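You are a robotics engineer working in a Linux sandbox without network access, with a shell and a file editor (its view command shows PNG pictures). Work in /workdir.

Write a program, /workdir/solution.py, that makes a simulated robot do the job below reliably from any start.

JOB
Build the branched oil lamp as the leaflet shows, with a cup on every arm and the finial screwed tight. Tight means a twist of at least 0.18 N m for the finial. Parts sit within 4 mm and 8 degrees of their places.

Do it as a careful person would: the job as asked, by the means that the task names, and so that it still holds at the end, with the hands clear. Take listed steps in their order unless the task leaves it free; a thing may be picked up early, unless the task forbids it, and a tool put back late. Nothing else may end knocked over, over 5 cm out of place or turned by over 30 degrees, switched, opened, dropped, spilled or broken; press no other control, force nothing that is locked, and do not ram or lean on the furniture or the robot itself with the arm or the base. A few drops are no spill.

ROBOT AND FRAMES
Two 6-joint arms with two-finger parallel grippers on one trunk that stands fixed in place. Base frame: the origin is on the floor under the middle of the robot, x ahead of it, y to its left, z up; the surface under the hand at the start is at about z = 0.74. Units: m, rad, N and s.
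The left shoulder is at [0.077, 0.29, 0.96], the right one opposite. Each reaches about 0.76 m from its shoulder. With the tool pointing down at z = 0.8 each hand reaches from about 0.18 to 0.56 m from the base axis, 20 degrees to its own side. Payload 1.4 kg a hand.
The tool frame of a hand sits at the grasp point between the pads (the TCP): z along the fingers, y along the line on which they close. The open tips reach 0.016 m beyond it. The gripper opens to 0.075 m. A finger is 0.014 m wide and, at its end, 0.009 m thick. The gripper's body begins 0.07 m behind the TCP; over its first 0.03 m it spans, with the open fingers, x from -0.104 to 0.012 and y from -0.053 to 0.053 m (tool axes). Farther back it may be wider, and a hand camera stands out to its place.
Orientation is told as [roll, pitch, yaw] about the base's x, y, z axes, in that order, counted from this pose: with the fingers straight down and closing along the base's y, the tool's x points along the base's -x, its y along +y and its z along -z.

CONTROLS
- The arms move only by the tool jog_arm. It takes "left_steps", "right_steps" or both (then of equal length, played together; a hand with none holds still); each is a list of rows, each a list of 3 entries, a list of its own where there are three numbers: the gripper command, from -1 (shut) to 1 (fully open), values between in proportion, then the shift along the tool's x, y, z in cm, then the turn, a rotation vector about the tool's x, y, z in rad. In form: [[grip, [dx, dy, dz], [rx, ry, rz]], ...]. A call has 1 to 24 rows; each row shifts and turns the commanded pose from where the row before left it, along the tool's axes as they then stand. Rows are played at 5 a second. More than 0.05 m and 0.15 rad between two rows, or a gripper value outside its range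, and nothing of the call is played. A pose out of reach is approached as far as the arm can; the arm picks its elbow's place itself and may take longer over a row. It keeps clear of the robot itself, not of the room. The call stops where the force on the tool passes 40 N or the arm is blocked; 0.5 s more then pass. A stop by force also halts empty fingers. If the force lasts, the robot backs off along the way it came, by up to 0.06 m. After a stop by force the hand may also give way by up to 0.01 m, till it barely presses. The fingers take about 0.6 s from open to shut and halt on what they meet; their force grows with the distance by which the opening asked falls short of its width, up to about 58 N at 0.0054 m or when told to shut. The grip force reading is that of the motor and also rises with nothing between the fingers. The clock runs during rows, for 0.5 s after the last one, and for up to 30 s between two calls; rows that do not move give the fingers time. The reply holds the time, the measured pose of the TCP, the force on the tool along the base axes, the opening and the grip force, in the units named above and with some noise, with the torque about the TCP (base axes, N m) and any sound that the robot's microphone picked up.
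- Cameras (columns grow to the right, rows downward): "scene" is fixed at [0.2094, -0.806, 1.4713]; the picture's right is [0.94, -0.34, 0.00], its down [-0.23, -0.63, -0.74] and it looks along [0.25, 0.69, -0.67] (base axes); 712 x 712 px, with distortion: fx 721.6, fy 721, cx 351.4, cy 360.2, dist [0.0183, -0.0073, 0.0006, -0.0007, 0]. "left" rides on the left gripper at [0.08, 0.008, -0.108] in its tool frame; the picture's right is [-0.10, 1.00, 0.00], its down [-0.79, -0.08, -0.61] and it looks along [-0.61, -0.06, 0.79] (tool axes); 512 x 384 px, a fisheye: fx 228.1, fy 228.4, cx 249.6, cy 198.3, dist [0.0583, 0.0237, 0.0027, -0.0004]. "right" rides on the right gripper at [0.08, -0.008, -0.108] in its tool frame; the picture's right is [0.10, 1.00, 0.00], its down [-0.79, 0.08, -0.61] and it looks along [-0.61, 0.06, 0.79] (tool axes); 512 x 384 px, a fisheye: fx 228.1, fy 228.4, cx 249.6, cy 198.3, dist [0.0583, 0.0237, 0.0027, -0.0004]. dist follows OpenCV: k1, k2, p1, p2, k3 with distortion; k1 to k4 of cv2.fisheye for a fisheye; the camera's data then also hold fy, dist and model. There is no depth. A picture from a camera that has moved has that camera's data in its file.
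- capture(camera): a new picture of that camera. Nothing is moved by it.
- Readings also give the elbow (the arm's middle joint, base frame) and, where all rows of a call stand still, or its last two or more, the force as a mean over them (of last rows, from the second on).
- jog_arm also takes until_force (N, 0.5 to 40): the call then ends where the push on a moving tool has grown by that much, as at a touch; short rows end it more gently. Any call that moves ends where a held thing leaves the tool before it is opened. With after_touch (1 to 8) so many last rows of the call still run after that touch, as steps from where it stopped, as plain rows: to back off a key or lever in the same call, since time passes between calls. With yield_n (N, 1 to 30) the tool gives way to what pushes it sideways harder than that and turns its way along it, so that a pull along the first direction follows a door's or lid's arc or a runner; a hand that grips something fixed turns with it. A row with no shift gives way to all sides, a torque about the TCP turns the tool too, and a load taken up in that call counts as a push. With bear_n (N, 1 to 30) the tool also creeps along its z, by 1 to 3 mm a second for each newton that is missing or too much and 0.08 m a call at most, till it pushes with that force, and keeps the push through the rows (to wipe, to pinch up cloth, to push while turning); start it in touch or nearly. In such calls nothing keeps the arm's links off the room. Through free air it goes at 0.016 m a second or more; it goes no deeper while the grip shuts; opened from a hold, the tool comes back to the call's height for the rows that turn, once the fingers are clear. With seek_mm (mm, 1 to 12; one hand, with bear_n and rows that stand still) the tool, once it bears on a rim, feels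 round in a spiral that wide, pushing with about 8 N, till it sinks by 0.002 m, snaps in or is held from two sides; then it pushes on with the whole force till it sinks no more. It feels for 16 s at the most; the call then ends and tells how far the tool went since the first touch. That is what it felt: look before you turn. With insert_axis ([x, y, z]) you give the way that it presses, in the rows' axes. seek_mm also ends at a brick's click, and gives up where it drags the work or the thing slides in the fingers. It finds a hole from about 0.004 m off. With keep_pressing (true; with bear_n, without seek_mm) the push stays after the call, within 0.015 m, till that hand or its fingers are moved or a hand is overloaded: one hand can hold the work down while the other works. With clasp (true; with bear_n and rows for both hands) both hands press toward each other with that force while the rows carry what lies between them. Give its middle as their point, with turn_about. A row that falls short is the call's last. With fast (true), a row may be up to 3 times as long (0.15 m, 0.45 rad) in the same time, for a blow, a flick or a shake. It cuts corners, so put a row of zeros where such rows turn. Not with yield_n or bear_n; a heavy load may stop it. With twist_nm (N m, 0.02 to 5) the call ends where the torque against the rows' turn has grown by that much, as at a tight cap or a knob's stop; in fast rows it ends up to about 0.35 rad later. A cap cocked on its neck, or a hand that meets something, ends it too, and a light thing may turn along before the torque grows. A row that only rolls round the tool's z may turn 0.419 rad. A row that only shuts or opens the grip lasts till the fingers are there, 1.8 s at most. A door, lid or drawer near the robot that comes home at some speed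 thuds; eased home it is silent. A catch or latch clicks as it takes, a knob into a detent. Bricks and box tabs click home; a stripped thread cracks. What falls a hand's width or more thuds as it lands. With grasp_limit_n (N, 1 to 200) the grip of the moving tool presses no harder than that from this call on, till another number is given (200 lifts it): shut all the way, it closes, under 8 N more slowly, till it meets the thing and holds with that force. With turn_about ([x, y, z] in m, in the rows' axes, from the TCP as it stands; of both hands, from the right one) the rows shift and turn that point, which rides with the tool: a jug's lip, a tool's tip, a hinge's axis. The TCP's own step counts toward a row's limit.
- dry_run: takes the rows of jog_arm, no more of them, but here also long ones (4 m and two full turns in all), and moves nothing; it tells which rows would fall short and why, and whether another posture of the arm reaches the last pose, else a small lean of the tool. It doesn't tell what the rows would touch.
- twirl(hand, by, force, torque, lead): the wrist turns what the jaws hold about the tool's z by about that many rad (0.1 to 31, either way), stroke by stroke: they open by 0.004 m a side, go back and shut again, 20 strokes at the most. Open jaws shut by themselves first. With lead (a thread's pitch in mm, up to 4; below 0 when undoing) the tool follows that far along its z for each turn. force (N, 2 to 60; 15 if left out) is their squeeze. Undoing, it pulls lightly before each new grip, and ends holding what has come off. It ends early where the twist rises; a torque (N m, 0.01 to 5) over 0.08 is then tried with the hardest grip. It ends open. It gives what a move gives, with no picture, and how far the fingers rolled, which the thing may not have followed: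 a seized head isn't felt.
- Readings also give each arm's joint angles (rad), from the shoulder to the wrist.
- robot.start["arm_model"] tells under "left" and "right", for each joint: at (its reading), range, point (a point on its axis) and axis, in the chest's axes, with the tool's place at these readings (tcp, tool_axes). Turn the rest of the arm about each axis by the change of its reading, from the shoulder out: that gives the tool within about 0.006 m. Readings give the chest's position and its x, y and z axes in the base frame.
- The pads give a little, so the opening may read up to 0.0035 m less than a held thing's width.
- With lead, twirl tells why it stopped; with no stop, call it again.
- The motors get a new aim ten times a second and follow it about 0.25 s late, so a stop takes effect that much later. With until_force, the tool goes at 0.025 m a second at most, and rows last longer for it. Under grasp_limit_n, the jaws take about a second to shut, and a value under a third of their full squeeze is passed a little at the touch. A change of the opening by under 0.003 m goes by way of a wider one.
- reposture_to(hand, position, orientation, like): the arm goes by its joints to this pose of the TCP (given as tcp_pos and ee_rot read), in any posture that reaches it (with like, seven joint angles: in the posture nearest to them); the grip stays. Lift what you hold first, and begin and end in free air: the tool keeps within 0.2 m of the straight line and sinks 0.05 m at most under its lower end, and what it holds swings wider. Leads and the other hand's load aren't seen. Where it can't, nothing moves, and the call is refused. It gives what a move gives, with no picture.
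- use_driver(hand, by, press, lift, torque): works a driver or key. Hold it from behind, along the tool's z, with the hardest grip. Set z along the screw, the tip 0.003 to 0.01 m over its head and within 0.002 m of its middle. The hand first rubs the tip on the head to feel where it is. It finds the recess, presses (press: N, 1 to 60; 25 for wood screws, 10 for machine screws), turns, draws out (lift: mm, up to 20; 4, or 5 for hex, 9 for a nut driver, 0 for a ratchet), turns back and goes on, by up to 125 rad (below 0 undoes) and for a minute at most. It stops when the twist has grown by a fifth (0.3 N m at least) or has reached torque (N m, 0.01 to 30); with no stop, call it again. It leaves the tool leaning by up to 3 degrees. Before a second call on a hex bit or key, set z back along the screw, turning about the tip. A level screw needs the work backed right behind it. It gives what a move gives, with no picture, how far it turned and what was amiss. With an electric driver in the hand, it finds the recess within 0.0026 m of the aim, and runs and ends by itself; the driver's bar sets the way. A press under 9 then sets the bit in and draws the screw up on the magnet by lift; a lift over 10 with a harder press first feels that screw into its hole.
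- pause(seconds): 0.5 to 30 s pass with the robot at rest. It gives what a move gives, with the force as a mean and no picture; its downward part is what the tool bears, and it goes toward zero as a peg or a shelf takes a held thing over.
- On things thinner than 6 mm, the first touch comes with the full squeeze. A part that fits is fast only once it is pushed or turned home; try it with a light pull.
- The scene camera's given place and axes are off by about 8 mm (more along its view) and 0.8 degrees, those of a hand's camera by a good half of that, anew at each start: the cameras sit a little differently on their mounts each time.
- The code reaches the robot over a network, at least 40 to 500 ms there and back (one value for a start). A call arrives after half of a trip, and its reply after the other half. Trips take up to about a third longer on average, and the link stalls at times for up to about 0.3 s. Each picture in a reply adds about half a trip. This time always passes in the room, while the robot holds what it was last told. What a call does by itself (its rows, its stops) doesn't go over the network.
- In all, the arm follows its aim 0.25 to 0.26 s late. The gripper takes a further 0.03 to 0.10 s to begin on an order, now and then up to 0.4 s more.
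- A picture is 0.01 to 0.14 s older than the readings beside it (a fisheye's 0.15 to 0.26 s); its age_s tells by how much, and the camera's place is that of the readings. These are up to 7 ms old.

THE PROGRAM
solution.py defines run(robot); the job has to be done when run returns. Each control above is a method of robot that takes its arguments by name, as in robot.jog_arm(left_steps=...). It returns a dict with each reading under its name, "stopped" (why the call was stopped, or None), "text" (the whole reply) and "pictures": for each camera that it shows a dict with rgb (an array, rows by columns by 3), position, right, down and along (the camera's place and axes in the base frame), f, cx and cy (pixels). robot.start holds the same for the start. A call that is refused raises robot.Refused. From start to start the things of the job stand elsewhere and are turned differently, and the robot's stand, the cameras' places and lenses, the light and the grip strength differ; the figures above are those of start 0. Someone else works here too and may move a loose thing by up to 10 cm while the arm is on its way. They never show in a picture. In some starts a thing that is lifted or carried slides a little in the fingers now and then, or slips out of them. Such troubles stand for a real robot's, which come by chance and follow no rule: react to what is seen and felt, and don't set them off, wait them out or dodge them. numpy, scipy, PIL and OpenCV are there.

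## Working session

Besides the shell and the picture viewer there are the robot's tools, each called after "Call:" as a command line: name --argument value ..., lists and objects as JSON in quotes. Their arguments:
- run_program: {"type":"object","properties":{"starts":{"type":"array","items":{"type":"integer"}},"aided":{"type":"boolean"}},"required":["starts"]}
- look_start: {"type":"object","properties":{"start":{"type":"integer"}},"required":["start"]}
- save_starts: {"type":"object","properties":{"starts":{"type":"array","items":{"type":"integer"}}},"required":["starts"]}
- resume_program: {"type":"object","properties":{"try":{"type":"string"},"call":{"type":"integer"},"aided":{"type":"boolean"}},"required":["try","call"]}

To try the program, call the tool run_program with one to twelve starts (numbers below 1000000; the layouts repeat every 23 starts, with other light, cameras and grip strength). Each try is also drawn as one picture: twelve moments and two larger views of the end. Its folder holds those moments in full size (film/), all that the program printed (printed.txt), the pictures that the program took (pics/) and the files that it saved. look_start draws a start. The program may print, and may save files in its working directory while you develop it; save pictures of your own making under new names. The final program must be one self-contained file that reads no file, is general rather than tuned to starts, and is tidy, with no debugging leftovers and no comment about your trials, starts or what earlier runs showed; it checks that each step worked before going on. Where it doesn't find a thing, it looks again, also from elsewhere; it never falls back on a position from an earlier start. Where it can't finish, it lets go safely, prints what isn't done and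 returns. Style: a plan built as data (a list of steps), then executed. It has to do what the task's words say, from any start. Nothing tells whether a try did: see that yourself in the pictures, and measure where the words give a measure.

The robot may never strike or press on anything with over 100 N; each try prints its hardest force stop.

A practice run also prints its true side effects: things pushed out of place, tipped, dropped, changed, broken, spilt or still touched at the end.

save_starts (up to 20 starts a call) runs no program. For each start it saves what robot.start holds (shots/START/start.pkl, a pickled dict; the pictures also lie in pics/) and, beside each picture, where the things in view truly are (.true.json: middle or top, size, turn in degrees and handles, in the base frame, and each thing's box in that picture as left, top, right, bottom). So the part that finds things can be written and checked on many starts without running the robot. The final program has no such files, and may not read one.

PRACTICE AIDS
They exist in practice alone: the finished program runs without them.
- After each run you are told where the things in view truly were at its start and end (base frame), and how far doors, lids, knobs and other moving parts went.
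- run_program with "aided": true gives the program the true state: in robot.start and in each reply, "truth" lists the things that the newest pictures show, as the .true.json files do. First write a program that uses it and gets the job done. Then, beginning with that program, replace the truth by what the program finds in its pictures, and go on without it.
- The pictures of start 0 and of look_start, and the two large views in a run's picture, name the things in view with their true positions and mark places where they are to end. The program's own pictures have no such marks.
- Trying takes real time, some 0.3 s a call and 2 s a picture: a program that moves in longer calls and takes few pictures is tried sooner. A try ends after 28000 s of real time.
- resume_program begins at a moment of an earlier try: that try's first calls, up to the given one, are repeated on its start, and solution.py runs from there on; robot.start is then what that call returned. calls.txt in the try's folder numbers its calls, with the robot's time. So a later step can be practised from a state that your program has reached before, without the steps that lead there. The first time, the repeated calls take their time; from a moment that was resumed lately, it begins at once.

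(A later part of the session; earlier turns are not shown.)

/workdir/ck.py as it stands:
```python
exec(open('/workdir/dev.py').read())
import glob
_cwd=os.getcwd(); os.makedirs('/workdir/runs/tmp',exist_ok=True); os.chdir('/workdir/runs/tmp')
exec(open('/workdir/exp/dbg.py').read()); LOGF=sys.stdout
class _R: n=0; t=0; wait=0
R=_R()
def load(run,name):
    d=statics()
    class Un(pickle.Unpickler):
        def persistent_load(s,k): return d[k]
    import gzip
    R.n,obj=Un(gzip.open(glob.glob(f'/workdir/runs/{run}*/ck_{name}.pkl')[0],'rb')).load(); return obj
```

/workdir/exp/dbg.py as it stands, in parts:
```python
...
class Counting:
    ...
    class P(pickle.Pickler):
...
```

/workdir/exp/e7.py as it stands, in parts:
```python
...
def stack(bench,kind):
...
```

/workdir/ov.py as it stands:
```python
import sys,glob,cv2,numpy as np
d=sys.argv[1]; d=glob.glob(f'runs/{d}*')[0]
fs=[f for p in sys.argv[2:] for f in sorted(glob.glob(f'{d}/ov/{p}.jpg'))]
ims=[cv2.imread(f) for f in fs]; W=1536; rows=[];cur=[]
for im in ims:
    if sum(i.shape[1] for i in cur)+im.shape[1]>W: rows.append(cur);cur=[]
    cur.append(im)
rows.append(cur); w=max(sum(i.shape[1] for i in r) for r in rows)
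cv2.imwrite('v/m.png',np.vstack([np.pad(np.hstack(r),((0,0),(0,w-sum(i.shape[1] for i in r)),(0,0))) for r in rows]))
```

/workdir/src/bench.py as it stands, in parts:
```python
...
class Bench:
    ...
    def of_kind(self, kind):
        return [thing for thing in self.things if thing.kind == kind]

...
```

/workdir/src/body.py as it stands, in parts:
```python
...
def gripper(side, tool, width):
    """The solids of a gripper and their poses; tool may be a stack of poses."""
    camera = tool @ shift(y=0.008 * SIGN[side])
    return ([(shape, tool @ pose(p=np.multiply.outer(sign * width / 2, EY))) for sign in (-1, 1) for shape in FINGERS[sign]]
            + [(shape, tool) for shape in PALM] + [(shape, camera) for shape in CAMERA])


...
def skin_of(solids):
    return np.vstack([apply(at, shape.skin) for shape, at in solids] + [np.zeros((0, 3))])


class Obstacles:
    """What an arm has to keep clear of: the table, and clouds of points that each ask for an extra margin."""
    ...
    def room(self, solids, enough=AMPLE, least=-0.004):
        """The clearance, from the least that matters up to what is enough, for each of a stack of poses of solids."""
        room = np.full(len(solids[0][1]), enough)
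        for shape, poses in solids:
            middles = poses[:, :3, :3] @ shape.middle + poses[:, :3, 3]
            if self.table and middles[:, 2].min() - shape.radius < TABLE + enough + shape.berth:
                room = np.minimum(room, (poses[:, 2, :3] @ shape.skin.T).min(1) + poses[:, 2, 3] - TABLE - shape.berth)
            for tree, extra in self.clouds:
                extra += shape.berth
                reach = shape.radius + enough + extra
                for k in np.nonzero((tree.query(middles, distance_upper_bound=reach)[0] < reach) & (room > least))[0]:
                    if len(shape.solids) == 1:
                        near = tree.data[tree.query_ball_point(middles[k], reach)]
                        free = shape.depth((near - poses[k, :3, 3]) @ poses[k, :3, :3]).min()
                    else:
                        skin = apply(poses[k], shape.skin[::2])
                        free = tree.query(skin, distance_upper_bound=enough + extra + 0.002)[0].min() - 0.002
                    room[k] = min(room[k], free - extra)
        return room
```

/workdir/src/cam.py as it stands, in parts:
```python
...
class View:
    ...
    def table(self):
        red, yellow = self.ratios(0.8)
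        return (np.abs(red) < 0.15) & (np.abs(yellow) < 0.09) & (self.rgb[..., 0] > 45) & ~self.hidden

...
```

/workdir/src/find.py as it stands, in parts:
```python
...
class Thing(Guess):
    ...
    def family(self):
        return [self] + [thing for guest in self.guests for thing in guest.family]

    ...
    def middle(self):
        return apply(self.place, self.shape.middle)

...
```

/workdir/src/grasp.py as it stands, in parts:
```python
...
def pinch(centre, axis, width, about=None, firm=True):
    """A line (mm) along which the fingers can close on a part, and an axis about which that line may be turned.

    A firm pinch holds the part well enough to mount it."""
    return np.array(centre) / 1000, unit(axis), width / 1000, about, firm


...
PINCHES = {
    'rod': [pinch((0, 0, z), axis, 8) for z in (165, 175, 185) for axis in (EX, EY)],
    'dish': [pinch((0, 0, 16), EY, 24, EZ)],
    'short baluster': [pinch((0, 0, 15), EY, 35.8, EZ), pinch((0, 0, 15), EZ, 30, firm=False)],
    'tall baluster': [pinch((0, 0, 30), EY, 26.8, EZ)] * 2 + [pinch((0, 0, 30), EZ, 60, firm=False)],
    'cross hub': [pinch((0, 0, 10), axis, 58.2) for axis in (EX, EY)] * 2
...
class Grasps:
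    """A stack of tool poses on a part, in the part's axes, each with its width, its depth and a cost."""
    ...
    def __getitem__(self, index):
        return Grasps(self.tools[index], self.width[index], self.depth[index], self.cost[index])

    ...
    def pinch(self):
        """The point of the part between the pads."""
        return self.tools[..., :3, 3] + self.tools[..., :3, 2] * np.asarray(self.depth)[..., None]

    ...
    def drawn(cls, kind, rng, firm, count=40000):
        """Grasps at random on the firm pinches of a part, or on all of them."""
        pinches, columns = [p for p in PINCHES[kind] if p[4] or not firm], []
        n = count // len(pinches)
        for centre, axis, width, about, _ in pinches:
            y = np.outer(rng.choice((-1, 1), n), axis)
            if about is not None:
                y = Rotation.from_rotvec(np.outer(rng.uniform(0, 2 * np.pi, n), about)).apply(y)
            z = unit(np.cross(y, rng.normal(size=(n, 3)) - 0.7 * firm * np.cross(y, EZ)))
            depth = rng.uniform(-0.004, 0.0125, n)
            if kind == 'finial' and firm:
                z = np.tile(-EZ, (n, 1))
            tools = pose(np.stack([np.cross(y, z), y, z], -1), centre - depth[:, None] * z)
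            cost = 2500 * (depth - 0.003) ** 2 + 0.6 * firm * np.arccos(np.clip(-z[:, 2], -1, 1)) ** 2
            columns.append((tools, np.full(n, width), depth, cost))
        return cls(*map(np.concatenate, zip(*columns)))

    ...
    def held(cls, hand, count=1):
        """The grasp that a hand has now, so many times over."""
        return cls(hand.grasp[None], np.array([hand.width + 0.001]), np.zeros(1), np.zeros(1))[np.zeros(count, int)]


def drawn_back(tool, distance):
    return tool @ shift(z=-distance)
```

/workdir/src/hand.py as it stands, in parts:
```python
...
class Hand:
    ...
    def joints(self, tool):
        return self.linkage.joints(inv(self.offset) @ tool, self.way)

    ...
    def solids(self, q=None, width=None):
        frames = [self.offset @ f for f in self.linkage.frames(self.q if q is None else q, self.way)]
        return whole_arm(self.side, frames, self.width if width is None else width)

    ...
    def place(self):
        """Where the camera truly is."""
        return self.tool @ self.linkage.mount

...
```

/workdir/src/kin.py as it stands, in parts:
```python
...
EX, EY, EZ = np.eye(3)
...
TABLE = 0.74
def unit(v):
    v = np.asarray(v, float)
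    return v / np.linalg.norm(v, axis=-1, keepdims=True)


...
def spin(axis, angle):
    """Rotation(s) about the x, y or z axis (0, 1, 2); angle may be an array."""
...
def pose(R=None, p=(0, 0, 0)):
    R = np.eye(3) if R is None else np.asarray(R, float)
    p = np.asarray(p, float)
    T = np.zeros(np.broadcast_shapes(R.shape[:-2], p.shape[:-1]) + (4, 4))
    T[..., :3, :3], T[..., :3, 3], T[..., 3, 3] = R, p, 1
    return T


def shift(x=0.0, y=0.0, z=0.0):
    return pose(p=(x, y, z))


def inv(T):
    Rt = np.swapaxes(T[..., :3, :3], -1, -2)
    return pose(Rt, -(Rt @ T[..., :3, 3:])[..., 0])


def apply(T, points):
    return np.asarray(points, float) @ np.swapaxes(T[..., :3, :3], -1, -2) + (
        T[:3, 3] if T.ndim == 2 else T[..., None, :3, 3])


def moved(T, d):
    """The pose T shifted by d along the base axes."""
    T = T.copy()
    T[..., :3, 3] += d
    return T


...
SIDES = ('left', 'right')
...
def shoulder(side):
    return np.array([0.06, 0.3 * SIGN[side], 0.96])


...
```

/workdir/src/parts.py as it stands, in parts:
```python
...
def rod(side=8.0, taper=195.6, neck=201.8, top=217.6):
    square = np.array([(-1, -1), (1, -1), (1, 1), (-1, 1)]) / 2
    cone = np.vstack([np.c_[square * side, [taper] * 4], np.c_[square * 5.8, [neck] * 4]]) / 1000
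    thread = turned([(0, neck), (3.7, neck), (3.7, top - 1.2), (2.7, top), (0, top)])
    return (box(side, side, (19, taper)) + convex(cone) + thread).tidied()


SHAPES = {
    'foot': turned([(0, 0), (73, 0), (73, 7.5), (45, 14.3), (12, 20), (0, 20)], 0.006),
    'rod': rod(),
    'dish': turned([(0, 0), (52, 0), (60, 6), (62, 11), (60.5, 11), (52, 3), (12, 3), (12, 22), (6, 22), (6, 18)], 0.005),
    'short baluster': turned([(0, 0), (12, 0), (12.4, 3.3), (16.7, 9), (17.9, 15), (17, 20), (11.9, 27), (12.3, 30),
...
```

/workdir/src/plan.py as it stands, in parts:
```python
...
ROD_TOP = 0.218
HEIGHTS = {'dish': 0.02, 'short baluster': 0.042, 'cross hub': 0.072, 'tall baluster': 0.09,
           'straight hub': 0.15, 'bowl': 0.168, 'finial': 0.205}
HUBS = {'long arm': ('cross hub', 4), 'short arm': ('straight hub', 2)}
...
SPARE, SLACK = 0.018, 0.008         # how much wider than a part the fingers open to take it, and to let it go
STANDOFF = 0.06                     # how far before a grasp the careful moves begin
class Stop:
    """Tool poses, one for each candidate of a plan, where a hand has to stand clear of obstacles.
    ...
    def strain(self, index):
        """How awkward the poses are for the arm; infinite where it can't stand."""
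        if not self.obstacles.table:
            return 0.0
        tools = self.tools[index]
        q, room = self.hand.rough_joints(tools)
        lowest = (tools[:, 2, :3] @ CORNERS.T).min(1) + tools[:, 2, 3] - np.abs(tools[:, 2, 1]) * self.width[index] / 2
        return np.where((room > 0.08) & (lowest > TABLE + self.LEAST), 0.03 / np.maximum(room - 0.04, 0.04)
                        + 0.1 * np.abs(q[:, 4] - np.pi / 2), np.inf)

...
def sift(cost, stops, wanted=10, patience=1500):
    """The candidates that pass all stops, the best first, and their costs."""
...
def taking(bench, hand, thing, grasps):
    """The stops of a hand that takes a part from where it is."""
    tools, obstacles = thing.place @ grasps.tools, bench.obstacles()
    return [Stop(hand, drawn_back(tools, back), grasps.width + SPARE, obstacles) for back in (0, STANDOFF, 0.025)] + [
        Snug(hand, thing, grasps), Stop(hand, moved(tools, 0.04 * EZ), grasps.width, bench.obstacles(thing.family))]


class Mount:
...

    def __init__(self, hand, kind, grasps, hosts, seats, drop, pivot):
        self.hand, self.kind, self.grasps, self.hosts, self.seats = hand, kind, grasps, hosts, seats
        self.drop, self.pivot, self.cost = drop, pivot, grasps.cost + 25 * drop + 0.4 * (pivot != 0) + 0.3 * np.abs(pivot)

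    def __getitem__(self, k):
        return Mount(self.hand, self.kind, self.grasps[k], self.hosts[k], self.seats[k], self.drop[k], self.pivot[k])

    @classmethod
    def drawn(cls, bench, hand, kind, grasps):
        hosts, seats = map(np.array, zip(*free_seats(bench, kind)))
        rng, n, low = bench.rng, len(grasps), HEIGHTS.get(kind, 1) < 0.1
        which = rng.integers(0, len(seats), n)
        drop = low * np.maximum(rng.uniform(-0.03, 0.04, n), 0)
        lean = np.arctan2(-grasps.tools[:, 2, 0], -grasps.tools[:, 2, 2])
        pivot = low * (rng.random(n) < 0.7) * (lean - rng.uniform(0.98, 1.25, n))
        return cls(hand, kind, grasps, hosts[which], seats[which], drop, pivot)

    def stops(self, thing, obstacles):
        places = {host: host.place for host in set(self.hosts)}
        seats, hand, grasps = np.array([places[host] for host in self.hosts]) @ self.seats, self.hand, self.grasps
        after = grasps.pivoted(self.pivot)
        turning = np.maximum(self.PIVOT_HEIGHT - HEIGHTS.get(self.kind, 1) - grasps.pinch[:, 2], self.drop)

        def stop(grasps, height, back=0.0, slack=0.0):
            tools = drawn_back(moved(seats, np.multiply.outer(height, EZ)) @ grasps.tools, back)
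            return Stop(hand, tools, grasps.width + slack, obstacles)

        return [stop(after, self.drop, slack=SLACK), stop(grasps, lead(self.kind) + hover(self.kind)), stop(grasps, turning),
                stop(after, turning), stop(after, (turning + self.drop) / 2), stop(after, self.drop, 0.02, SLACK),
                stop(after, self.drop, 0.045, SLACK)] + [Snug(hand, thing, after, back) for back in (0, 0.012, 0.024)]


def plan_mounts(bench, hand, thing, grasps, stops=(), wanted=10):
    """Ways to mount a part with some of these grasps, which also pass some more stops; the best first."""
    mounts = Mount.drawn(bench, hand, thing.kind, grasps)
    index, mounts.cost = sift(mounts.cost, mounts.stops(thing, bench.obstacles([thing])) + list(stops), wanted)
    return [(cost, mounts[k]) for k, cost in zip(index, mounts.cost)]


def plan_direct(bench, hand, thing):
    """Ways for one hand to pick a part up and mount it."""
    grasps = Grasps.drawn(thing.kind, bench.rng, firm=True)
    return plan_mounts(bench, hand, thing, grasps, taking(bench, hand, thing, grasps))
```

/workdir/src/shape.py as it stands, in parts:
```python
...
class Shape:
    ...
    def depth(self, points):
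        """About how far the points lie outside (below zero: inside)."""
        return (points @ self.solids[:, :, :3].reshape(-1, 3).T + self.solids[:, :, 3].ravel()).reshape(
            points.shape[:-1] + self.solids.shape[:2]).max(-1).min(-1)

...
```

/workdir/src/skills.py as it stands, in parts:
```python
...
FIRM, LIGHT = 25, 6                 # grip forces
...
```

```bash
cd /workdir; cut -c1-260 runs/012_start26/log.txt
```

```text
57|83 rod yaw 60.07234443504463
57|83 checkpoint rod real 8 wait 6 cpu 3
57|83 dish right drop 0.0 pivot -26.25793353168128 tilt 31.220227468984465 depth 0.012165306800491202
60|92   fit dish [-0.1 -0.4 -0.1  0.   0.   4.8] s=0.93/392 loc [1]
65|96   fit dish [ 0.1  0.  -0.1  0.   0.  -4.9] s=0.81/389 loc [1]
70|102   fit dish [ 2.  -2.  -1.4  0.1 -0.1 -0.2] s=0.81/313 loc [1]
70|102 held w 0.023 slid [ 4.21 -0.11 -1.6  -0.04  0.43 -0.44] F [-0.3  0.5 -2.8]
72|106   fit dish [ 0.4  0.  -0.2 -0.1 -0.1 -0. ] s=0.79/313 | rod [ 0.8 -0.2 -0.   0.   0.   1.4] s=0.46/248 loc [1]
72|106   off [ 1.12 -4.14 22.2  -1.43  0.77 -1.79]
77|112   fit dish [ 0.   0.  -0.  -0.1  0.   0. ] s=0.79/314 | rod [ 0.4 -0.  -0.   0.   0.   0.7] s=0.47/234 loc [1]
77|112   off [-0.67 -1.14  9.18 -0.13  0.03 -0.92]
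82|116   fit dish [-0.1 -0.   0.  -0.   0.   0. ] s=0.79/314 | rod [ 0.5  0.1 -0.   0.   0.   0.4] s=0.41/228 loc [1]
82|116   off [-1.18  0.76  3.48  0.18 -0.2  -0.37]
86|120 checkpoint dish_over real 35 wait 28 cpu 8
87|122    low 188.0 None [0.96 1.25 2.43] F [2.6 1.5 0.5] w 23.0
88|123    low 173.0 None [ 0.1  -0.52  1.37] F [-0.5  1.   0.3] w 23.0
89|126    low 124.0 None [-0.04 -0.04  1.28] F [-1.1 -0.1 -0.4] w 23.0
91|126   fit dish [ 0.1  0.1 -0.2  0.1  0.3  0. ] s=0.00/0,0.67/173 | rod [ 0.2  0.1 -0.1 -0.1 -0.  -2. ] s=0.00/0,0.60/209 loc [1, 1]
93|130 pivot None [ 4.09 -0.77  3.53 -0.12  1.05 -0.85] [ 2.1  1.2 -1.9]
96|130   fit dish [-3.2 -0.2  0.7 -1.1 -0.4  0.3] s=0.00/0,0.44/175 | rod [-1.6 -0.1  0.2  0.  -0.  -0. ] s=0.00/0,0.60/271 loc [1, 1]
96|130   off [ -0.65   0.17 125.23  -0.78  -0.48   2.42]
97|135    low 62.0 None [ 0.18  0.31 -6.28] F [-0.8 -1.   0.4] w 21.7
98|138    STOP jog_arm stopped in row 5 (right hand): the force on the tool changed by as much as was asked; the commanded pose now lies on the row's line, as far along as the tool got
98|138    low 10.0 stopped in row 5 (right hand): the force on the tool changed by as much as was asked; the commanded pose now lies on the row's line, as far along as the tool got [0.39 0.75 3.78] F [-1.   1.2  0.6] w 21.7
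102|140   fit dish [ 0.1  0.1  1.5  0.9 -2.4 -5.6] s=0.00/0,0.29/345 | rod [ 0.6 -0.   0.1  0.  -0.  -5.6] s=0.00/0,0.87/145 loc [1, 1]
102|140 seated [-0.18  0.07  1.36  2.45 -0.56  0.01] [([0.396, -0.114, 0.775], 124.0, 0)] [([0.395, -0.114, 0.849], 152.0, 0)]
102|140 checkpoint dish real 53 wait 45 cpu 10
102|140 short baluster right drop 0.0 pivot -46.92344266750047 tilt 12.810947143363105 depth 0.0077735265499704175
105|152   fit short baluster [ 0.2  0.3 -0.   0.  -0.   0.4] s=0.94/133 loc [1]
110|157   fit short baluster [ 0.2  0.  -0.1  0.  -0.  -1.1] s=0.88/142 loc [1]
117|164   fit short baluster [ 1.3  0.4 -0.6  0.3 -0.3 -0. ] s=0.89/103 loc [1]
117|164 held w 0.035 slid [ 1.32  0.01 -3.71 -0.02  0.44 -0.2 ] F [ 8.9  2.5 -1.9]
119|167   fit short baluster [ 0.2  0.7 -0.9 -0.8  1.   0. ] s=0.79/104 | rod [-1.4 -0.5 -0.   0.   0.   2.9] s=0.82/219 loc [1]
119|167   off [-12.42   1.09  21.02   0.7   -1.25  -3.53]
124|174   fit short baluster [ 0.5  0.4 -0.4  0.1 -0.5 -0. ] s=0.80/105 | rod [-0.1 -0.1 -0.   0.   0.   1.8] s=0.78/197 loc [1]
124|174   off [-0.52  0.75  8.27 -0.06  0.76 -2.26]
129|178   fit short baluster [ 0.1  0.  -0.  -0.1 -0.3 -0. ] s=0.80/106 | rod [ 0.1  0.3  0.  -0.  -0.   1.2] s=0.74/197 loc [1]
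129|178   off [-2.3   0.12  5.78  0.01  0.56 -1.15]
133|182 checkpoint short_baluster_over real 84 wait 67 cpu 19
134|184    low 166.0 None [ 0.64 -1.08  1.25] F [ 2.6  1.  -1.1] w 35.0
135|185    low 151.0 None [ 0.33 -1.34  1.89] F [2.  0.3 0.8] w 35.0
136|188    low 103.0 None [ 0.31 -0.54  2.56] F [-1.6 -1.5 -2.7] w 35.0
138|188   fit short baluster [ 0.2  0.5 -0.6 -0.7  0.3  0. ] s=0.00/0,0.71/69 | rod [-0.3 -0.8 -0.1 -0.  -0.1 -0. ] s=0.00/0,0.77/171 loc [1, 1]
140|192 pivot None [ 0.58  1.69 -0.2   0.04  0.56 -0.33] [ 2.9  0.7 -2.3]
143|192   fit short baluster [-1.7 -0.6  0.6  1.3  0.1  0.5] s=0.00/0,0.53/52 | rod [ 0.4  0.6  0.  -0.   0.   0.2] s=0.00/0,0.70/181 loc [1, 1]
143|192   off [ -1.38  -1.79 104.33  -0.87   0.22   0.68]
144|196    low 51.5 None [0.89 1.24 3.1 ] F [0.7 0.  0.2] w 34.9
145|198    low 10.0 None [0.83 1.22 4.49] F [-0.1  0.5  0.1] w 34.9
146|200    low 0.0 None [1.47 1.45 4.2 ] F [ 1.3  2.1 -0.3] w 35.0
150|202   fit short baluster [ 0.2  0.8  2.3 -0.1 -0.1  2.1] s=0.00/0,0.66/79 | rod [ 0.1  0.9  0.2 -0.  -0.   2. ] s=0.00/0,0.92/93 loc [1, 1]
150|202 seated [-0.11  0.05  2.15  0.13  0.01  0.11] [([0.395, -0.114, 0.801], 105.0, 0), ([0.347, -0.424, 0.77], -124.0, 0)] [([0.395, -0.114, 0.849], 152.0, 0)]
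150|202 checkpoint short_baluster real 102 wait 84 cpu 20
150|202 cross hub right drop 0.0 pivot -52.20121781106107 tilt 14.471504510417587 depth 0.012431739108766323
153|210   fit cross hub [ 0.2  0.1 -0.  -0.  -0.  -0.5] s=0.90/218 loc [1]
158|215   fit cross hub [ 0.1 -0.1 -0.  -0.  -0.   0.3] s=0.88/217 loc [1]
165|222   fit cross hub [ 1.4 -2.7  0.3 -1.  -0.7 -0. ] s=0.94/183 loc [1]
165|222 held w 0.0576 slid [ 1.26  0.03 -1.86 -0.11  1.06  0.04] F [ 0.4  0.1 -4.7]
167|227   fit cross hub [ 0.1  0.5 -0.7  0.2 -0.   0.1] s=0.80/185 | rod [ 0.4  0.7  0.  -0.   0.  -1.5] s=0.87/119 loc [1]
167|227   off [ 2.66  3.12 19.51 -0.63 -0.87  1.62]
172|232   fit cross hub [ 0.1  0.2 -0.2  0.1  0.   0.1] s=0.79/185 | rod [ 0.  -0.1 -0.  -0.  -0.  -0.2] s=0.81/115 loc [1]
172|232   off [-2.56  1.51  9.9   0.35  0.52  0.35]
177|237   fit cross hub [ 0.2  0.2 -0.4 -0.  -0.2 -0.1] s=0.85/185 | rod [-0.  -0.1 -0.   0.   0.  -0.3] s=0.86/101 loc [1]
177|237   off [-0.68 -0.46 -0.39 -0.22 -0.13 -0.27]
181|241 checkpoint cross_hub_over real 129 wait 106 cpu 24
182|242    low 136.0 None [-0.7 -0.5  0.4] F [ 2.3  0.7 -1.7] w 57.6
183|244    low 121.0 None [-0.58  0.08 -0.1 ] F [ 0.7  0.4 -1.6] w 57.6
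184|247    low 78.0 None [-1.06  0.09  0.77] F [-0.1  0.  -1.4] w 57.6
186|247   fit cross hub [ 0.  -0.1  0.1 -0.1 -0.2 -0.1] s=0.00/0,0.86/151 | rod [-0.4 -0.8 -0.   0.  -0.   0.6] s=0.00/0,0.57/126 loc [1, 1]
188|250 pivot None [0.91 1.97 0.03 0.39 0.05 0.04] [ 1.1 -0.7  1.4]
191|251   fit cross hub [-2.2 -0.5 -4.2 -2.8  2.  -0.6] s=0.00/0,0.53/124 | rod [-0.3 -0.   0.   0.   0.  -0.8] s=0.00/0,0.81/163 loc [1, 1]
191|251   off [-0.61 -0.15 75.06  0.12 -2.89 -0.9 ]
192|254    low 39.0 None [0.01 1.   5.76] F [-1.   0.5  2.3] w 57.7
193|256    low 10.0 None [0.21 1.35 2.44] F [ 0.6  1.4 -0.7] w 57.7
194|257    low 0.0 None [0.32 1.29 5.65] F [-1.2 -0.4  3.9] w 57.7
198|260   fit cross hub [-0.6  0.1 -0.8 -0.2 -0.6  1. ] s=0.00/0,0.38/96 | rod [-0.1 -0.3  0.   0.   0.   1.8] s=0.00/0,0.87/151 loc [1, 0]
198|260 seated [-0.1  -0.45 -0.77  0.65  0.03 -0.74] [([0.395, -0.113, 0.825], 153.0, 0), ([0.617, -0.458, 0.749], 96.0, 0)] [([0.395, -0.114, 0.849], 152.0, 0)]
198|260 checkpoint cross_hub real 149 wait 125 cpu 26
198|260 end real 149 wait 125 cpu 26
```

```bash
cd /workdir; python3 ov.py 012 0070 0082 0091 0096 0102 0129 0177 0191 0198
```

```text
(no output)
```

View /workdir/v/m.png

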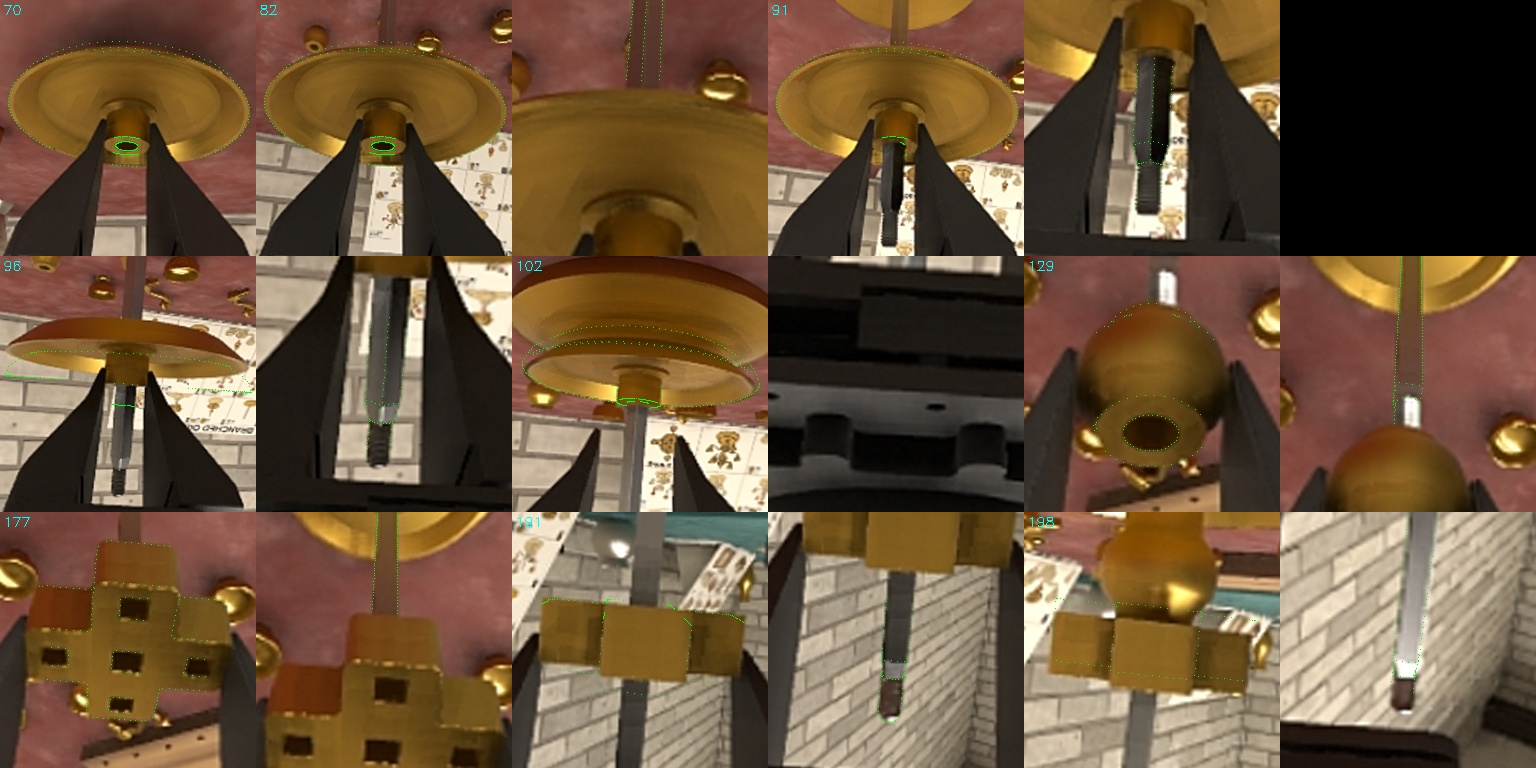

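```bash
cd /workdir
python3 - <<'E'
def sub(f,a,b):
    s=open(f).read(); assert s.count(a)==1,(f,a,s.count(a)); open(f,'w').write(s.replace(a,b))
sub('src/parts.py',"(45, 14.3), (12, 20), (0, 20)]","(45, 15), (14, 24), (0, 24)]")
sub('src/parts.py',"(19, taper)","(23, taper)")
sub('src/parts.py',"[(0, 0), (52, 0), (60, 6), (62, 11), (60.5, 11), (52, 3),","[(0, 0), (47, 0), (58, 6.5), (61.5, 11), (60, 11), (47, 3),")
sub('src/plan.py','''{'dish': 0.02, 'short baluster': 0.042, 'cross hub': 0.072, 'tall baluster': 0.09,
           'straight hub': 0.15, 'bowl': 0.168, 'finial': 0.205}''','''{'dish': 0.024, 'short baluster': 0.046, 'cross hub': 0.076, 'tall baluster': 0.094,
           'straight hub': 0.154, 'bowl': 0.172, 'finial': 0.2086}''')
sub('src/grasp.py',"'rod': [pinch((0, 0, z), axis, 8) for z in (165, 175, 185) for axis in (EX, EY)]","'foot': [pinch((0, 0, z), axis, 8) for z in (160, 175, 188) for axis in (EX, EY)]")
sub('src/grasp.py',"2500 * (depth - 0.003) ** 2","5000 * (depth - 0.002) ** 2")
E
cat >> src/plan.py <<'E'


class Laden(Stop):
    """A stop at which what the hand carries has to be clear of the obstacles too."""

    def __init__(self, hand, thing, places, grasps, obstacles):
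        super().__init__(hand, places @ grasps.tools, grasps.width, obstacles)
        self.places, self.cargo = places, [(member.shape, inv(thing.place) @ member.place) for member in thing.family]

    def room(self, index):
        cargo = [(shape, self.places[index] @ at) for shape, at in self.cargo]
        return np.minimum(super().room(index), self.obstacles.room(cargo, self.ENOUGH + 0.004, self.LEAST) - 0.004)


def carried(start, ends, height, s):
    """Where a thing is at some share of its level way from one place to another, at a height."""
    turn = ends[..., :3, :3] @ start[:3, :3].T
    p = start[:3, 3] + s * (ends[..., :3, 3] - start[:3, 3])
    p[..., 2] = height
    return pose(spin(2, s * np.arctan2(turn[..., 1, 0], turn[..., 0, 0])) @ start[:3, :3], p)


def plan_shifts(bench, hand, thing, places, cost, wanted=10):
    """Ways for a hand to carry a thing to one of many places on the table: cost, grasp, place and height of the way."""
    rng, n, obstacles = bench.rng, len(places), bench.obstacles(thing.family)
    if thing.host is hand:
        grasps, stops = Grasps.held(hand, n), []
    else:
        grasps = Grasps.drawn(thing.kind, rng, 'arm' not in thing.kind and thing.place[2, 2] > 0.9)
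        grasps = grasps[rng.integers(0, len(grasps), n)]
        stops = taking(bench, hand, thing, grasps)
    lift = rng.uniform(0.02, 0.11, n)
    height, tools = places[:, 2, 3] + lift, places @ grasps.tools
    stops += [Stop(hand, drawn_back(tools, back), grasps.width + SLACK, obstacles) for back in (0, 0.045)]
    stops += [Laden(hand, thing, moved(places, 0.012 * EZ), grasps, obstacles)]
    stops += [Laden(hand, thing, carried(thing.place, places, height, s), grasps, obstacles) for s in (0.5, 0.25, 0.75, 0, 1)]
    index, cost = sift(cost + grasps.cost + 2 * lift, stops, wanted)
    return [(c, grasps[k], places[k], height[k]) for k, c in zip(index, cost)]


def table_places(bench, thing, count=40000):
    """Places on the table for a thing, turned at random from how it lies now."""
    rng, (top, at) = bench.rng, bench.clutter.top
    middles = np.c_[rng.uniform(0.2, 0.6, count), rng.uniform(-0.35, 0.35, count), np.full(count, TABLE - 0.02)]
    middles = middles[(np.abs(apply(inv(at), middles))[:, :2] < top.skin[:, :2].max(0) - thing.shape.radius).all(1)]
    R = spin(2, rng.uniform(-np.pi, np.pi, len(middles))) @ thing.place[:3, :3]
    p = middles - R @ thing.shape.middle
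    p[:, 2] = TABLE - (thing.shape.skin @ thing.place[2, :3]).min()
    return pose(R, p)


def plan_passes(bench, thing, giver, gives, takes, wanted=4):
    """Ways to pass a part from hand to hand in the air: cost, the giver's grasp, the taker's, and the part's place."""
    taker, rng, pairs = giver.other, bench.rng, []
    for give in gives:
        bulk = [solid for back, slack in ((0, 0), (0.012, SLACK), (0.03, SLACK), (0.05, SLACK))
                for solid in gripper(giver.side, drawn_back(give.tools, back), give.width + slack)]
        near = Obstacles((skin_of(bulk), 0.002), table=False)
        index, cost = sift(takes.cost + give.cost, [Stop(taker, drawn_back(takes.tools, back), takes.width + slack, near)
                                                    for back, slack in ((0, 0), (0, SLACK + 0.004), (0.02, SPARE), (STANDOFF, SPARE))], 3)
        pairs += [(c, give, takes[k]) for k, c in zip(index[:2], cost)]
    passes, n, obstacles = [], 6000, bench.obstacles([thing])
    for cost, give, take in sorted(pairs, key=lambda pair: pair[0])[:12]:
        R = Rotation.random(n, rng).as_matrix()
        places = pose(R, rng.uniform((0.25, -0.15, TABLE + 0.05), (0.48, 0.15, TABLE + 0.22), (n, 3)) - R @ thing.shape.middle)
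        stops = [Laden(giver, thing, places, give[None][np.zeros(n, int)], obstacles)] + [
            Stop(hand, drawn_back(places @ grasp.tools, back), np.full(n, grasp.width + SPARE), obstacles + Obstacles())
            for hand, grasp, back in ((taker, take, 0), (taker, take, STANDOFF), (giver, give, 0.05))]
        index, costs = sift(cost + 4 * (apply(places, thing.shape.middle[None])[:, 0, 2] - TABLE), stops, 5)
        for k, c in zip(index[:8], costs):
            arms = [hand.solids(hand.joints(places[k] @ grasp.tools)[0][None], grasp.width) for hand, grasp in ((giver, give), (taker, take))]
            if all(Obstacles((skin_of([(shape, at[0]) for shape, at in one]), 0.01), table=False).room(other[8:])[0] > 0.01
                   for one, other in (arms, arms[::-1])):
                passes.append((c, give, take, places[k]))
                break
        if len(passes) >= wanted:
            break
    return sorted(passes, key=lambda entry: entry[0])
E
python3 - <<'E'
def sub(f,a,b):
    s=open(f).read(); assert s.count(a)==1,(f,a,s.count(a)); open(f,'w').write(s.replace(a,b))
sub('/workdir/src/grasp.py',"return Grasps(self.tools[index], self.width[index], self.depth[index], self.cost[index])","return Grasps(*(np.asarray(column)[index] for column in (self.tools, self.width, self.depth, self.cost)))")
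E
cat > t8.py <<'E'
exec(open('ck.py').read())
bench,=load('012','cross_hub'); foot=bench.of_kind('foot')[0]
for t in foot.family[2:]: t.at=shift(z=HEIGHTS[t.kind])@pose(spin(2,np.arctan2(t.at[1,0],t.at[0,0])))
exec(open('/workdir/exp/x1.py').read())
t0=time.time(); S=lamp_shifts(bench); print(time.time()-t0)
for c,g,p,z in S[:4]: print(c,p[:3,3],np.degrees(np.arctan2(p[1,0],p[0,0])),z-TABLE,np.degrees(np.arccos(-g.tools[2,2])))
foot.at=S[0][2]
for t in bench.of_kind('long arm'):
    for h in bench.hands:
        t0=time.time(); D=plan_direct(bench,h,t); t1=time.time(); P=handover(bench,h,t); print(t.middle,h.side,len(D),len(P),'%.1f %.1f'%(t1-t0,time.time()-t1))
        for c,g,k,p in P[:1]: print('   ',c,'give',g.pinch*1e3,g.tools[:3,1],g.tools[:3,2],'take',k.tools[:3,2],k.depth,'at',p[:3,3],(p@g.tools)[:3,2],(p@k.tools)[:3,2])
E
cat > exp/x1.py <<'E'
def lamp_shifts(bench):
    foot=bench.of_kind('foot')[0]; places=table_places(bench,foot); p=places[:,:2,3]
    far=np.max([np.linalg.norm(p-shoulder(s)[:2],axis=1) for s in SIDES],0)
    loose=np.array([t.middle[:2] for t in bench.things if t not in foot.family]); d=np.linalg.norm(p[:,None]-loose,axis=-1)
    cost=12*np.maximum(far-0.42,0)+4*np.maximum(0.17-d,0).sum(1); keep=cKDTree(skin_of(bench.solids(foot.family))[:,:2]).query(p)[0]>0.085
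    places,cost=places[keep],cost[keep]; best=np.argsort(cost)[:2000]; best=np.tile(best,10)
    return plan_shifts(bench,bench.hands[1],foot,places[best],cost[best])
def handover(bench,giver,thing):
    g=Grasps.drawn(thing.kind,bench.rng,False); idx,c=sift(g.cost,taking(bench,giver,thing,g),20)
    if not len(idx): return []
    g=g[idx]; g.cost=c
    t=Grasps.drawn(thing.kind,bench.rng,True); M=plan_mounts(bench,giver.other,thing,t,wanted=40)
    if not M: return []
    takes=Grasps(*[np.array([getattr(m.grasps,a) for _,m in M]) for a in ('tools','width','depth')],np.array([c for c,_ in M]))
    return plan_passes(bench,thing,giver,[g[k] for k in range(min(len(g),12))],takes)
E
OMP_NUM_THREADS=1 python3 t8.py
```

```text
0.931020975112915
1.3585382994395088 [ 0.35 -0.05  0.74] 146.6218361364748 0.04846193439143465 9.345943671106948
1.4928385553376782 [ 0.34 -0.05  0.74] 126.53147151616172 0.03514728836802261 7.311188282527839
1.5442970888575196 [ 0.36 -0.09  0.74] -0.5534778943736347 0.020494707088135278 12.785500632475156
1.571165756346602 [ 0.35 -0.06  0.74] 156.464716947789 0.03836922599019832 0.2770030663152769
[ 0.66 -0.01  0.75] left 0 0 0.7 0.1
[ 0.66 -0.01  0.75] right 0 0 0.3 0.1
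[0.35 0.22 0.75] left 0 0 0.3 0.1
[0.35 0.22 0.75] right 0 0 0.3 0.1
[0.43 0.28 0.77] left 4 0 1.0 2.1
[0.43 0.28 0.77] right 0 0 0.5 1.5
[0.63 0.13 0.75] left 0 0 0.5 0.1
[0.63 0.13 0.75] right 0 0 0.4 0.1
```

```bash
cd /workdir; python3 - <<'E'
def sub(f,a,b):
    s=open(f).read(); assert s.count(a)==1,(f,a,s.count(a)); open(f,'w').write(s.replace(a,b))
s=open('src/grasp.py').read(); a=s.index('    @classmethod\n    def drawn('); b=s.index('    @classmethod\n    def held(')
s=s[:a]+'''    @classmethod
    def drawn(cls, kind, rng, firm, place=None, count=40000):
        """Grasps at random on the firm pinches of a part, or on all; given its place, such as clear the table."""
        pinches, columns = [p for p in PINCHES[kind] if p[4] or not firm], []
        n, up = count // len(pinches), EZ if place is None else place[2, :3]
        for centre, axis, width, about, _ in pinches:
            y = np.outer(rng.choice((-1, 1), 5 * n), axis)
            if about is not None:
                y = Rotation.from_rotvec(np.outer(rng.uniform(0, 2 * np.pi, 5 * n), about)).apply(y)
            y = y[np.argsort(np.abs(y @ up))[:n]]
            z = unit(np.cross(y, rng.normal(size=(n, 3)) + 1.2 * np.cross(y, up)))
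            if kind == 'finial' and firm:
                z = np.tile(-EZ, (n, 1))
            x, depth = np.cross(y, z), rng.uniform(-0.004, 0.012, n)
            if place is not None:
                above = apply(place, centre)[2] - TABLE - 0.007 * np.abs(x @ up) - (width / 2 + 0.018) * np.abs(y @ up)
                depth = np.maximum(depth, 0.016 - (above - rng.uniform(0.0007, 0.003, n)) / np.maximum(-z @ up, 1e-3))
            cost = 5000 * (depth - 0.002) ** 2 + 0.6 * firm * np.arccos(np.clip(-z[:, 2], -1, 1)) ** 2
            columns.append((pose(np.stack([x, y, z], -1), centre - depth[:, None] * z), np.full(n, width), depth, cost))
        grasps = cls(*map(np.concatenate, zip(*columns)))
        return grasps[grasps.depth < 0.0135]

'''+s[b:]
open('src/grasp.py','w').write(s)
sub('src/plan.py',"Grasps.drawn(thing.kind, bench.rng, firm=True)","Grasps.drawn(thing.kind, bench.rng, True, thing.place)")
sub('src/plan.py',"and thing.place[2, 2] > 0.9)","and thing.place[2, 2] > 0.9, thing.place)")
sub('src/plan.py',"(lowest > TABLE + self.LEAST)","(lowest > TABLE)")
sub('src/body.py',"+ poses[:, 2, 3] - TABLE - shape.berth)","+ poses[:, 2, 3] - TABLE\n                                  + 0.0015 - 2 * shape.berth)")
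sub('src/body.py',"TABLE + enough + shape.berth","TABLE + enough + 2 * shape.berth")
sub('exp/x1.py',"bench.rng,False)","bench.rng,False,thing.place)")
E
cat > sdbg.py <<'E'
_s=sift
def sift(cost,stops,*a,**k):
    idx=np.arange(len(cost)); o=[]
    for s in stops:
        idx=idx[np.isfinite(s.strain(idx)+np.zeros(len(idx)))]; o.append(len(idx))
    idx=idx[np.random.permutation(len(idx))[:500]]; p=[]
    for s in stops:
        if len(idx): idx=idx[s.room(idx)>0.002]
        p.append(len(idx))
    print('     ',len(cost),o,p); return _s(cost,stops,*a,**k)
E
OMP_NUM_THREADS=1 python3 t8.py
```

```text
0.820864200592041
1.2986339519590575 [ 0.34 -0.05  0.74] 126.53147151616172 0.023000050583634746 24.472749784570862
1.3012902541805875 [ 0.34 -0.06  0.74] 70.43196953087374 0.02859875907653453 14.45483629887507
1.4607998021167572 [ 0.35 -0.05  0.74] 163.50858712608488 0.02234124620049016 32.448525874098515
1.463845133031536 [ 0.34 -0.05  0.74] 126.53147151616172 0.03420845640800041 22.02212466975162Traceback (most recent call last):
  File "/workdir/t8.py", line 10, in <module>
    t0=time.time(); D=plan_direct(bench,h,t); t1=time.time(); P=handover(bench,h,t); print(t.middle,h.side,len(D),len(P),'%.1f %.1f'%(t1-t0,time.time()-t1))
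                      ~~~~~~~~~~~^^^^^^^^^^^
  File "/workdir/src/plan.py", line 163, in plan_direct
    return plan_mounts(bench, hand, thing, grasps, taking(bench, hand, thing, grasps))
  File "/workdir/src/plan.py", line 156, in plan_mounts
    index, mounts.cost = sift(mounts.cost, mounts.stops(thing, bench.obstacles([thing])) + list(stops), wanted)
                                           ~~~~~~~~~~~~^^^^^^^^^^^^^^^^^^^^^^^^^^^^^^^^^
  File "/workdir/src/plan.py", line 140, in stops
    seats, hand, grasps = np.array([places[host] for host in self.hosts]) @ self.seats, self.hand, self.grasps
                          ~~~~~~~~~~~~~~~~~~~~~~~~~~~~~~~~~~~~~~~~~~~~~~~~^~~~~~~~~~~~
ValueError: matmul: Input operand 1 has a mismatch in its core dimension 0, with gufunc signature (n?,k),(k,m?)->(n?,m?) (size 4 is different from 0)
```

```bash
cd /workdir; sed -i 's/np.array(\[places\[host\] for host in self.hosts\]) @ self.seats/np.reshape([places[host] for host in self.hosts], (-1, 4, 4)) @ self.seats/' src/plan.py; OMP_NUM_THREADS=1 python3 t8.py | tail -n +6
```

```text
[ 0.66 -0.01  0.75] left 0 0 0.0 0.1
[ 0.66 -0.01  0.75] right 0 0 0.0 1.2
[0.35 0.22 0.75] left 0 0 0.0 0.6
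[0.35 0.22 0.75] right 0 0 0.1 0.1
[0.43 0.28 0.77] left 2 0 1.5 2.1
[0.43 0.28 0.77] right 0 0 1.0 0.5
[0.63 0.13 0.75] left 0 0 0.0 0.1
[0.63 0.13 0.75] right 0 0 0.0 0.1
```

```bash
cd /workdir; sed -i "s|^foot.at=S\[0\]\[2\]|foot.at=S[0][2]; exec(open('/workdir/sdbg.py').read())|; s/D=plan_direct(bench,h,t)/D=[]/" t8.py; OMP_NUM_THREADS=1 python3 t8.py | tail -n +6 | awk '!s[$0]++' | cut -c1-170 | head -50
```

```text
      8210 [0, 0, 0, 0, 0] [0, 0, 0, 0, 0]
[ 0.66 -0.01  0.75] left 0 0 0.0 0.1
      8478 [29, 29, 29, 29, 22] [6, 6, 6, 2, 2]
      40000 [17308, 14260, 14260, 14260, 14260, 14226, 12593, 12593, 12593, 12593] [7, 7, 7, 7, 7, 7, 7, 7, 7, 7]
      5 [5, 5, 5, 5] [0, 0, 0, 0]
      5 [5, 5, 5, 5] [3, 0, 0, 0]
[ 0.66 -0.01  0.75] right 0 0 0.0 1.4
      4626 [3214, 3143, 3143, 3143, 3143] [0, 0, 0, 0, 0]
[0.35 0.22 0.75] left 0 0 0.0 0.7
      4785 [230, 220, 220, 220, 196] [0, 0, 0, 0, 0]
[0.35 0.22 0.75] right 0 0 0.0 0.2
      35280 [19760, 17852, 17852, 17852, 17852] [36, 36, 36, 24, 24]
      40000 [20545, 19826, 19826, 19826, 19826, 19506, 18581, 18581, 18581, 18581] [2, 2, 2, 2, 2, 2, 2, 2, 2, 2]
      7 [7, 7, 7, 7] [0, 0, 0, 0]
[0.43 0.28 0.77] left 0 0 0.0 2.9
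      35280 [1286, 1286, 1286, 1286, 1228] [0, 0, 0, 0, 0]
[0.43 0.28 0.77] right 0 0 0.0 0.8
      5152 [10, 10, 10, 10, 8] [2, 2, 2, 0, 0]
[0.63 0.13 0.75] left 0 0 0.0 0.1
      5349 [3, 3, 3, 3, 2] [0, 0, 0, 0, 0]
[0.63 0.13 0.75] right 0 0 0.0 0.1
```

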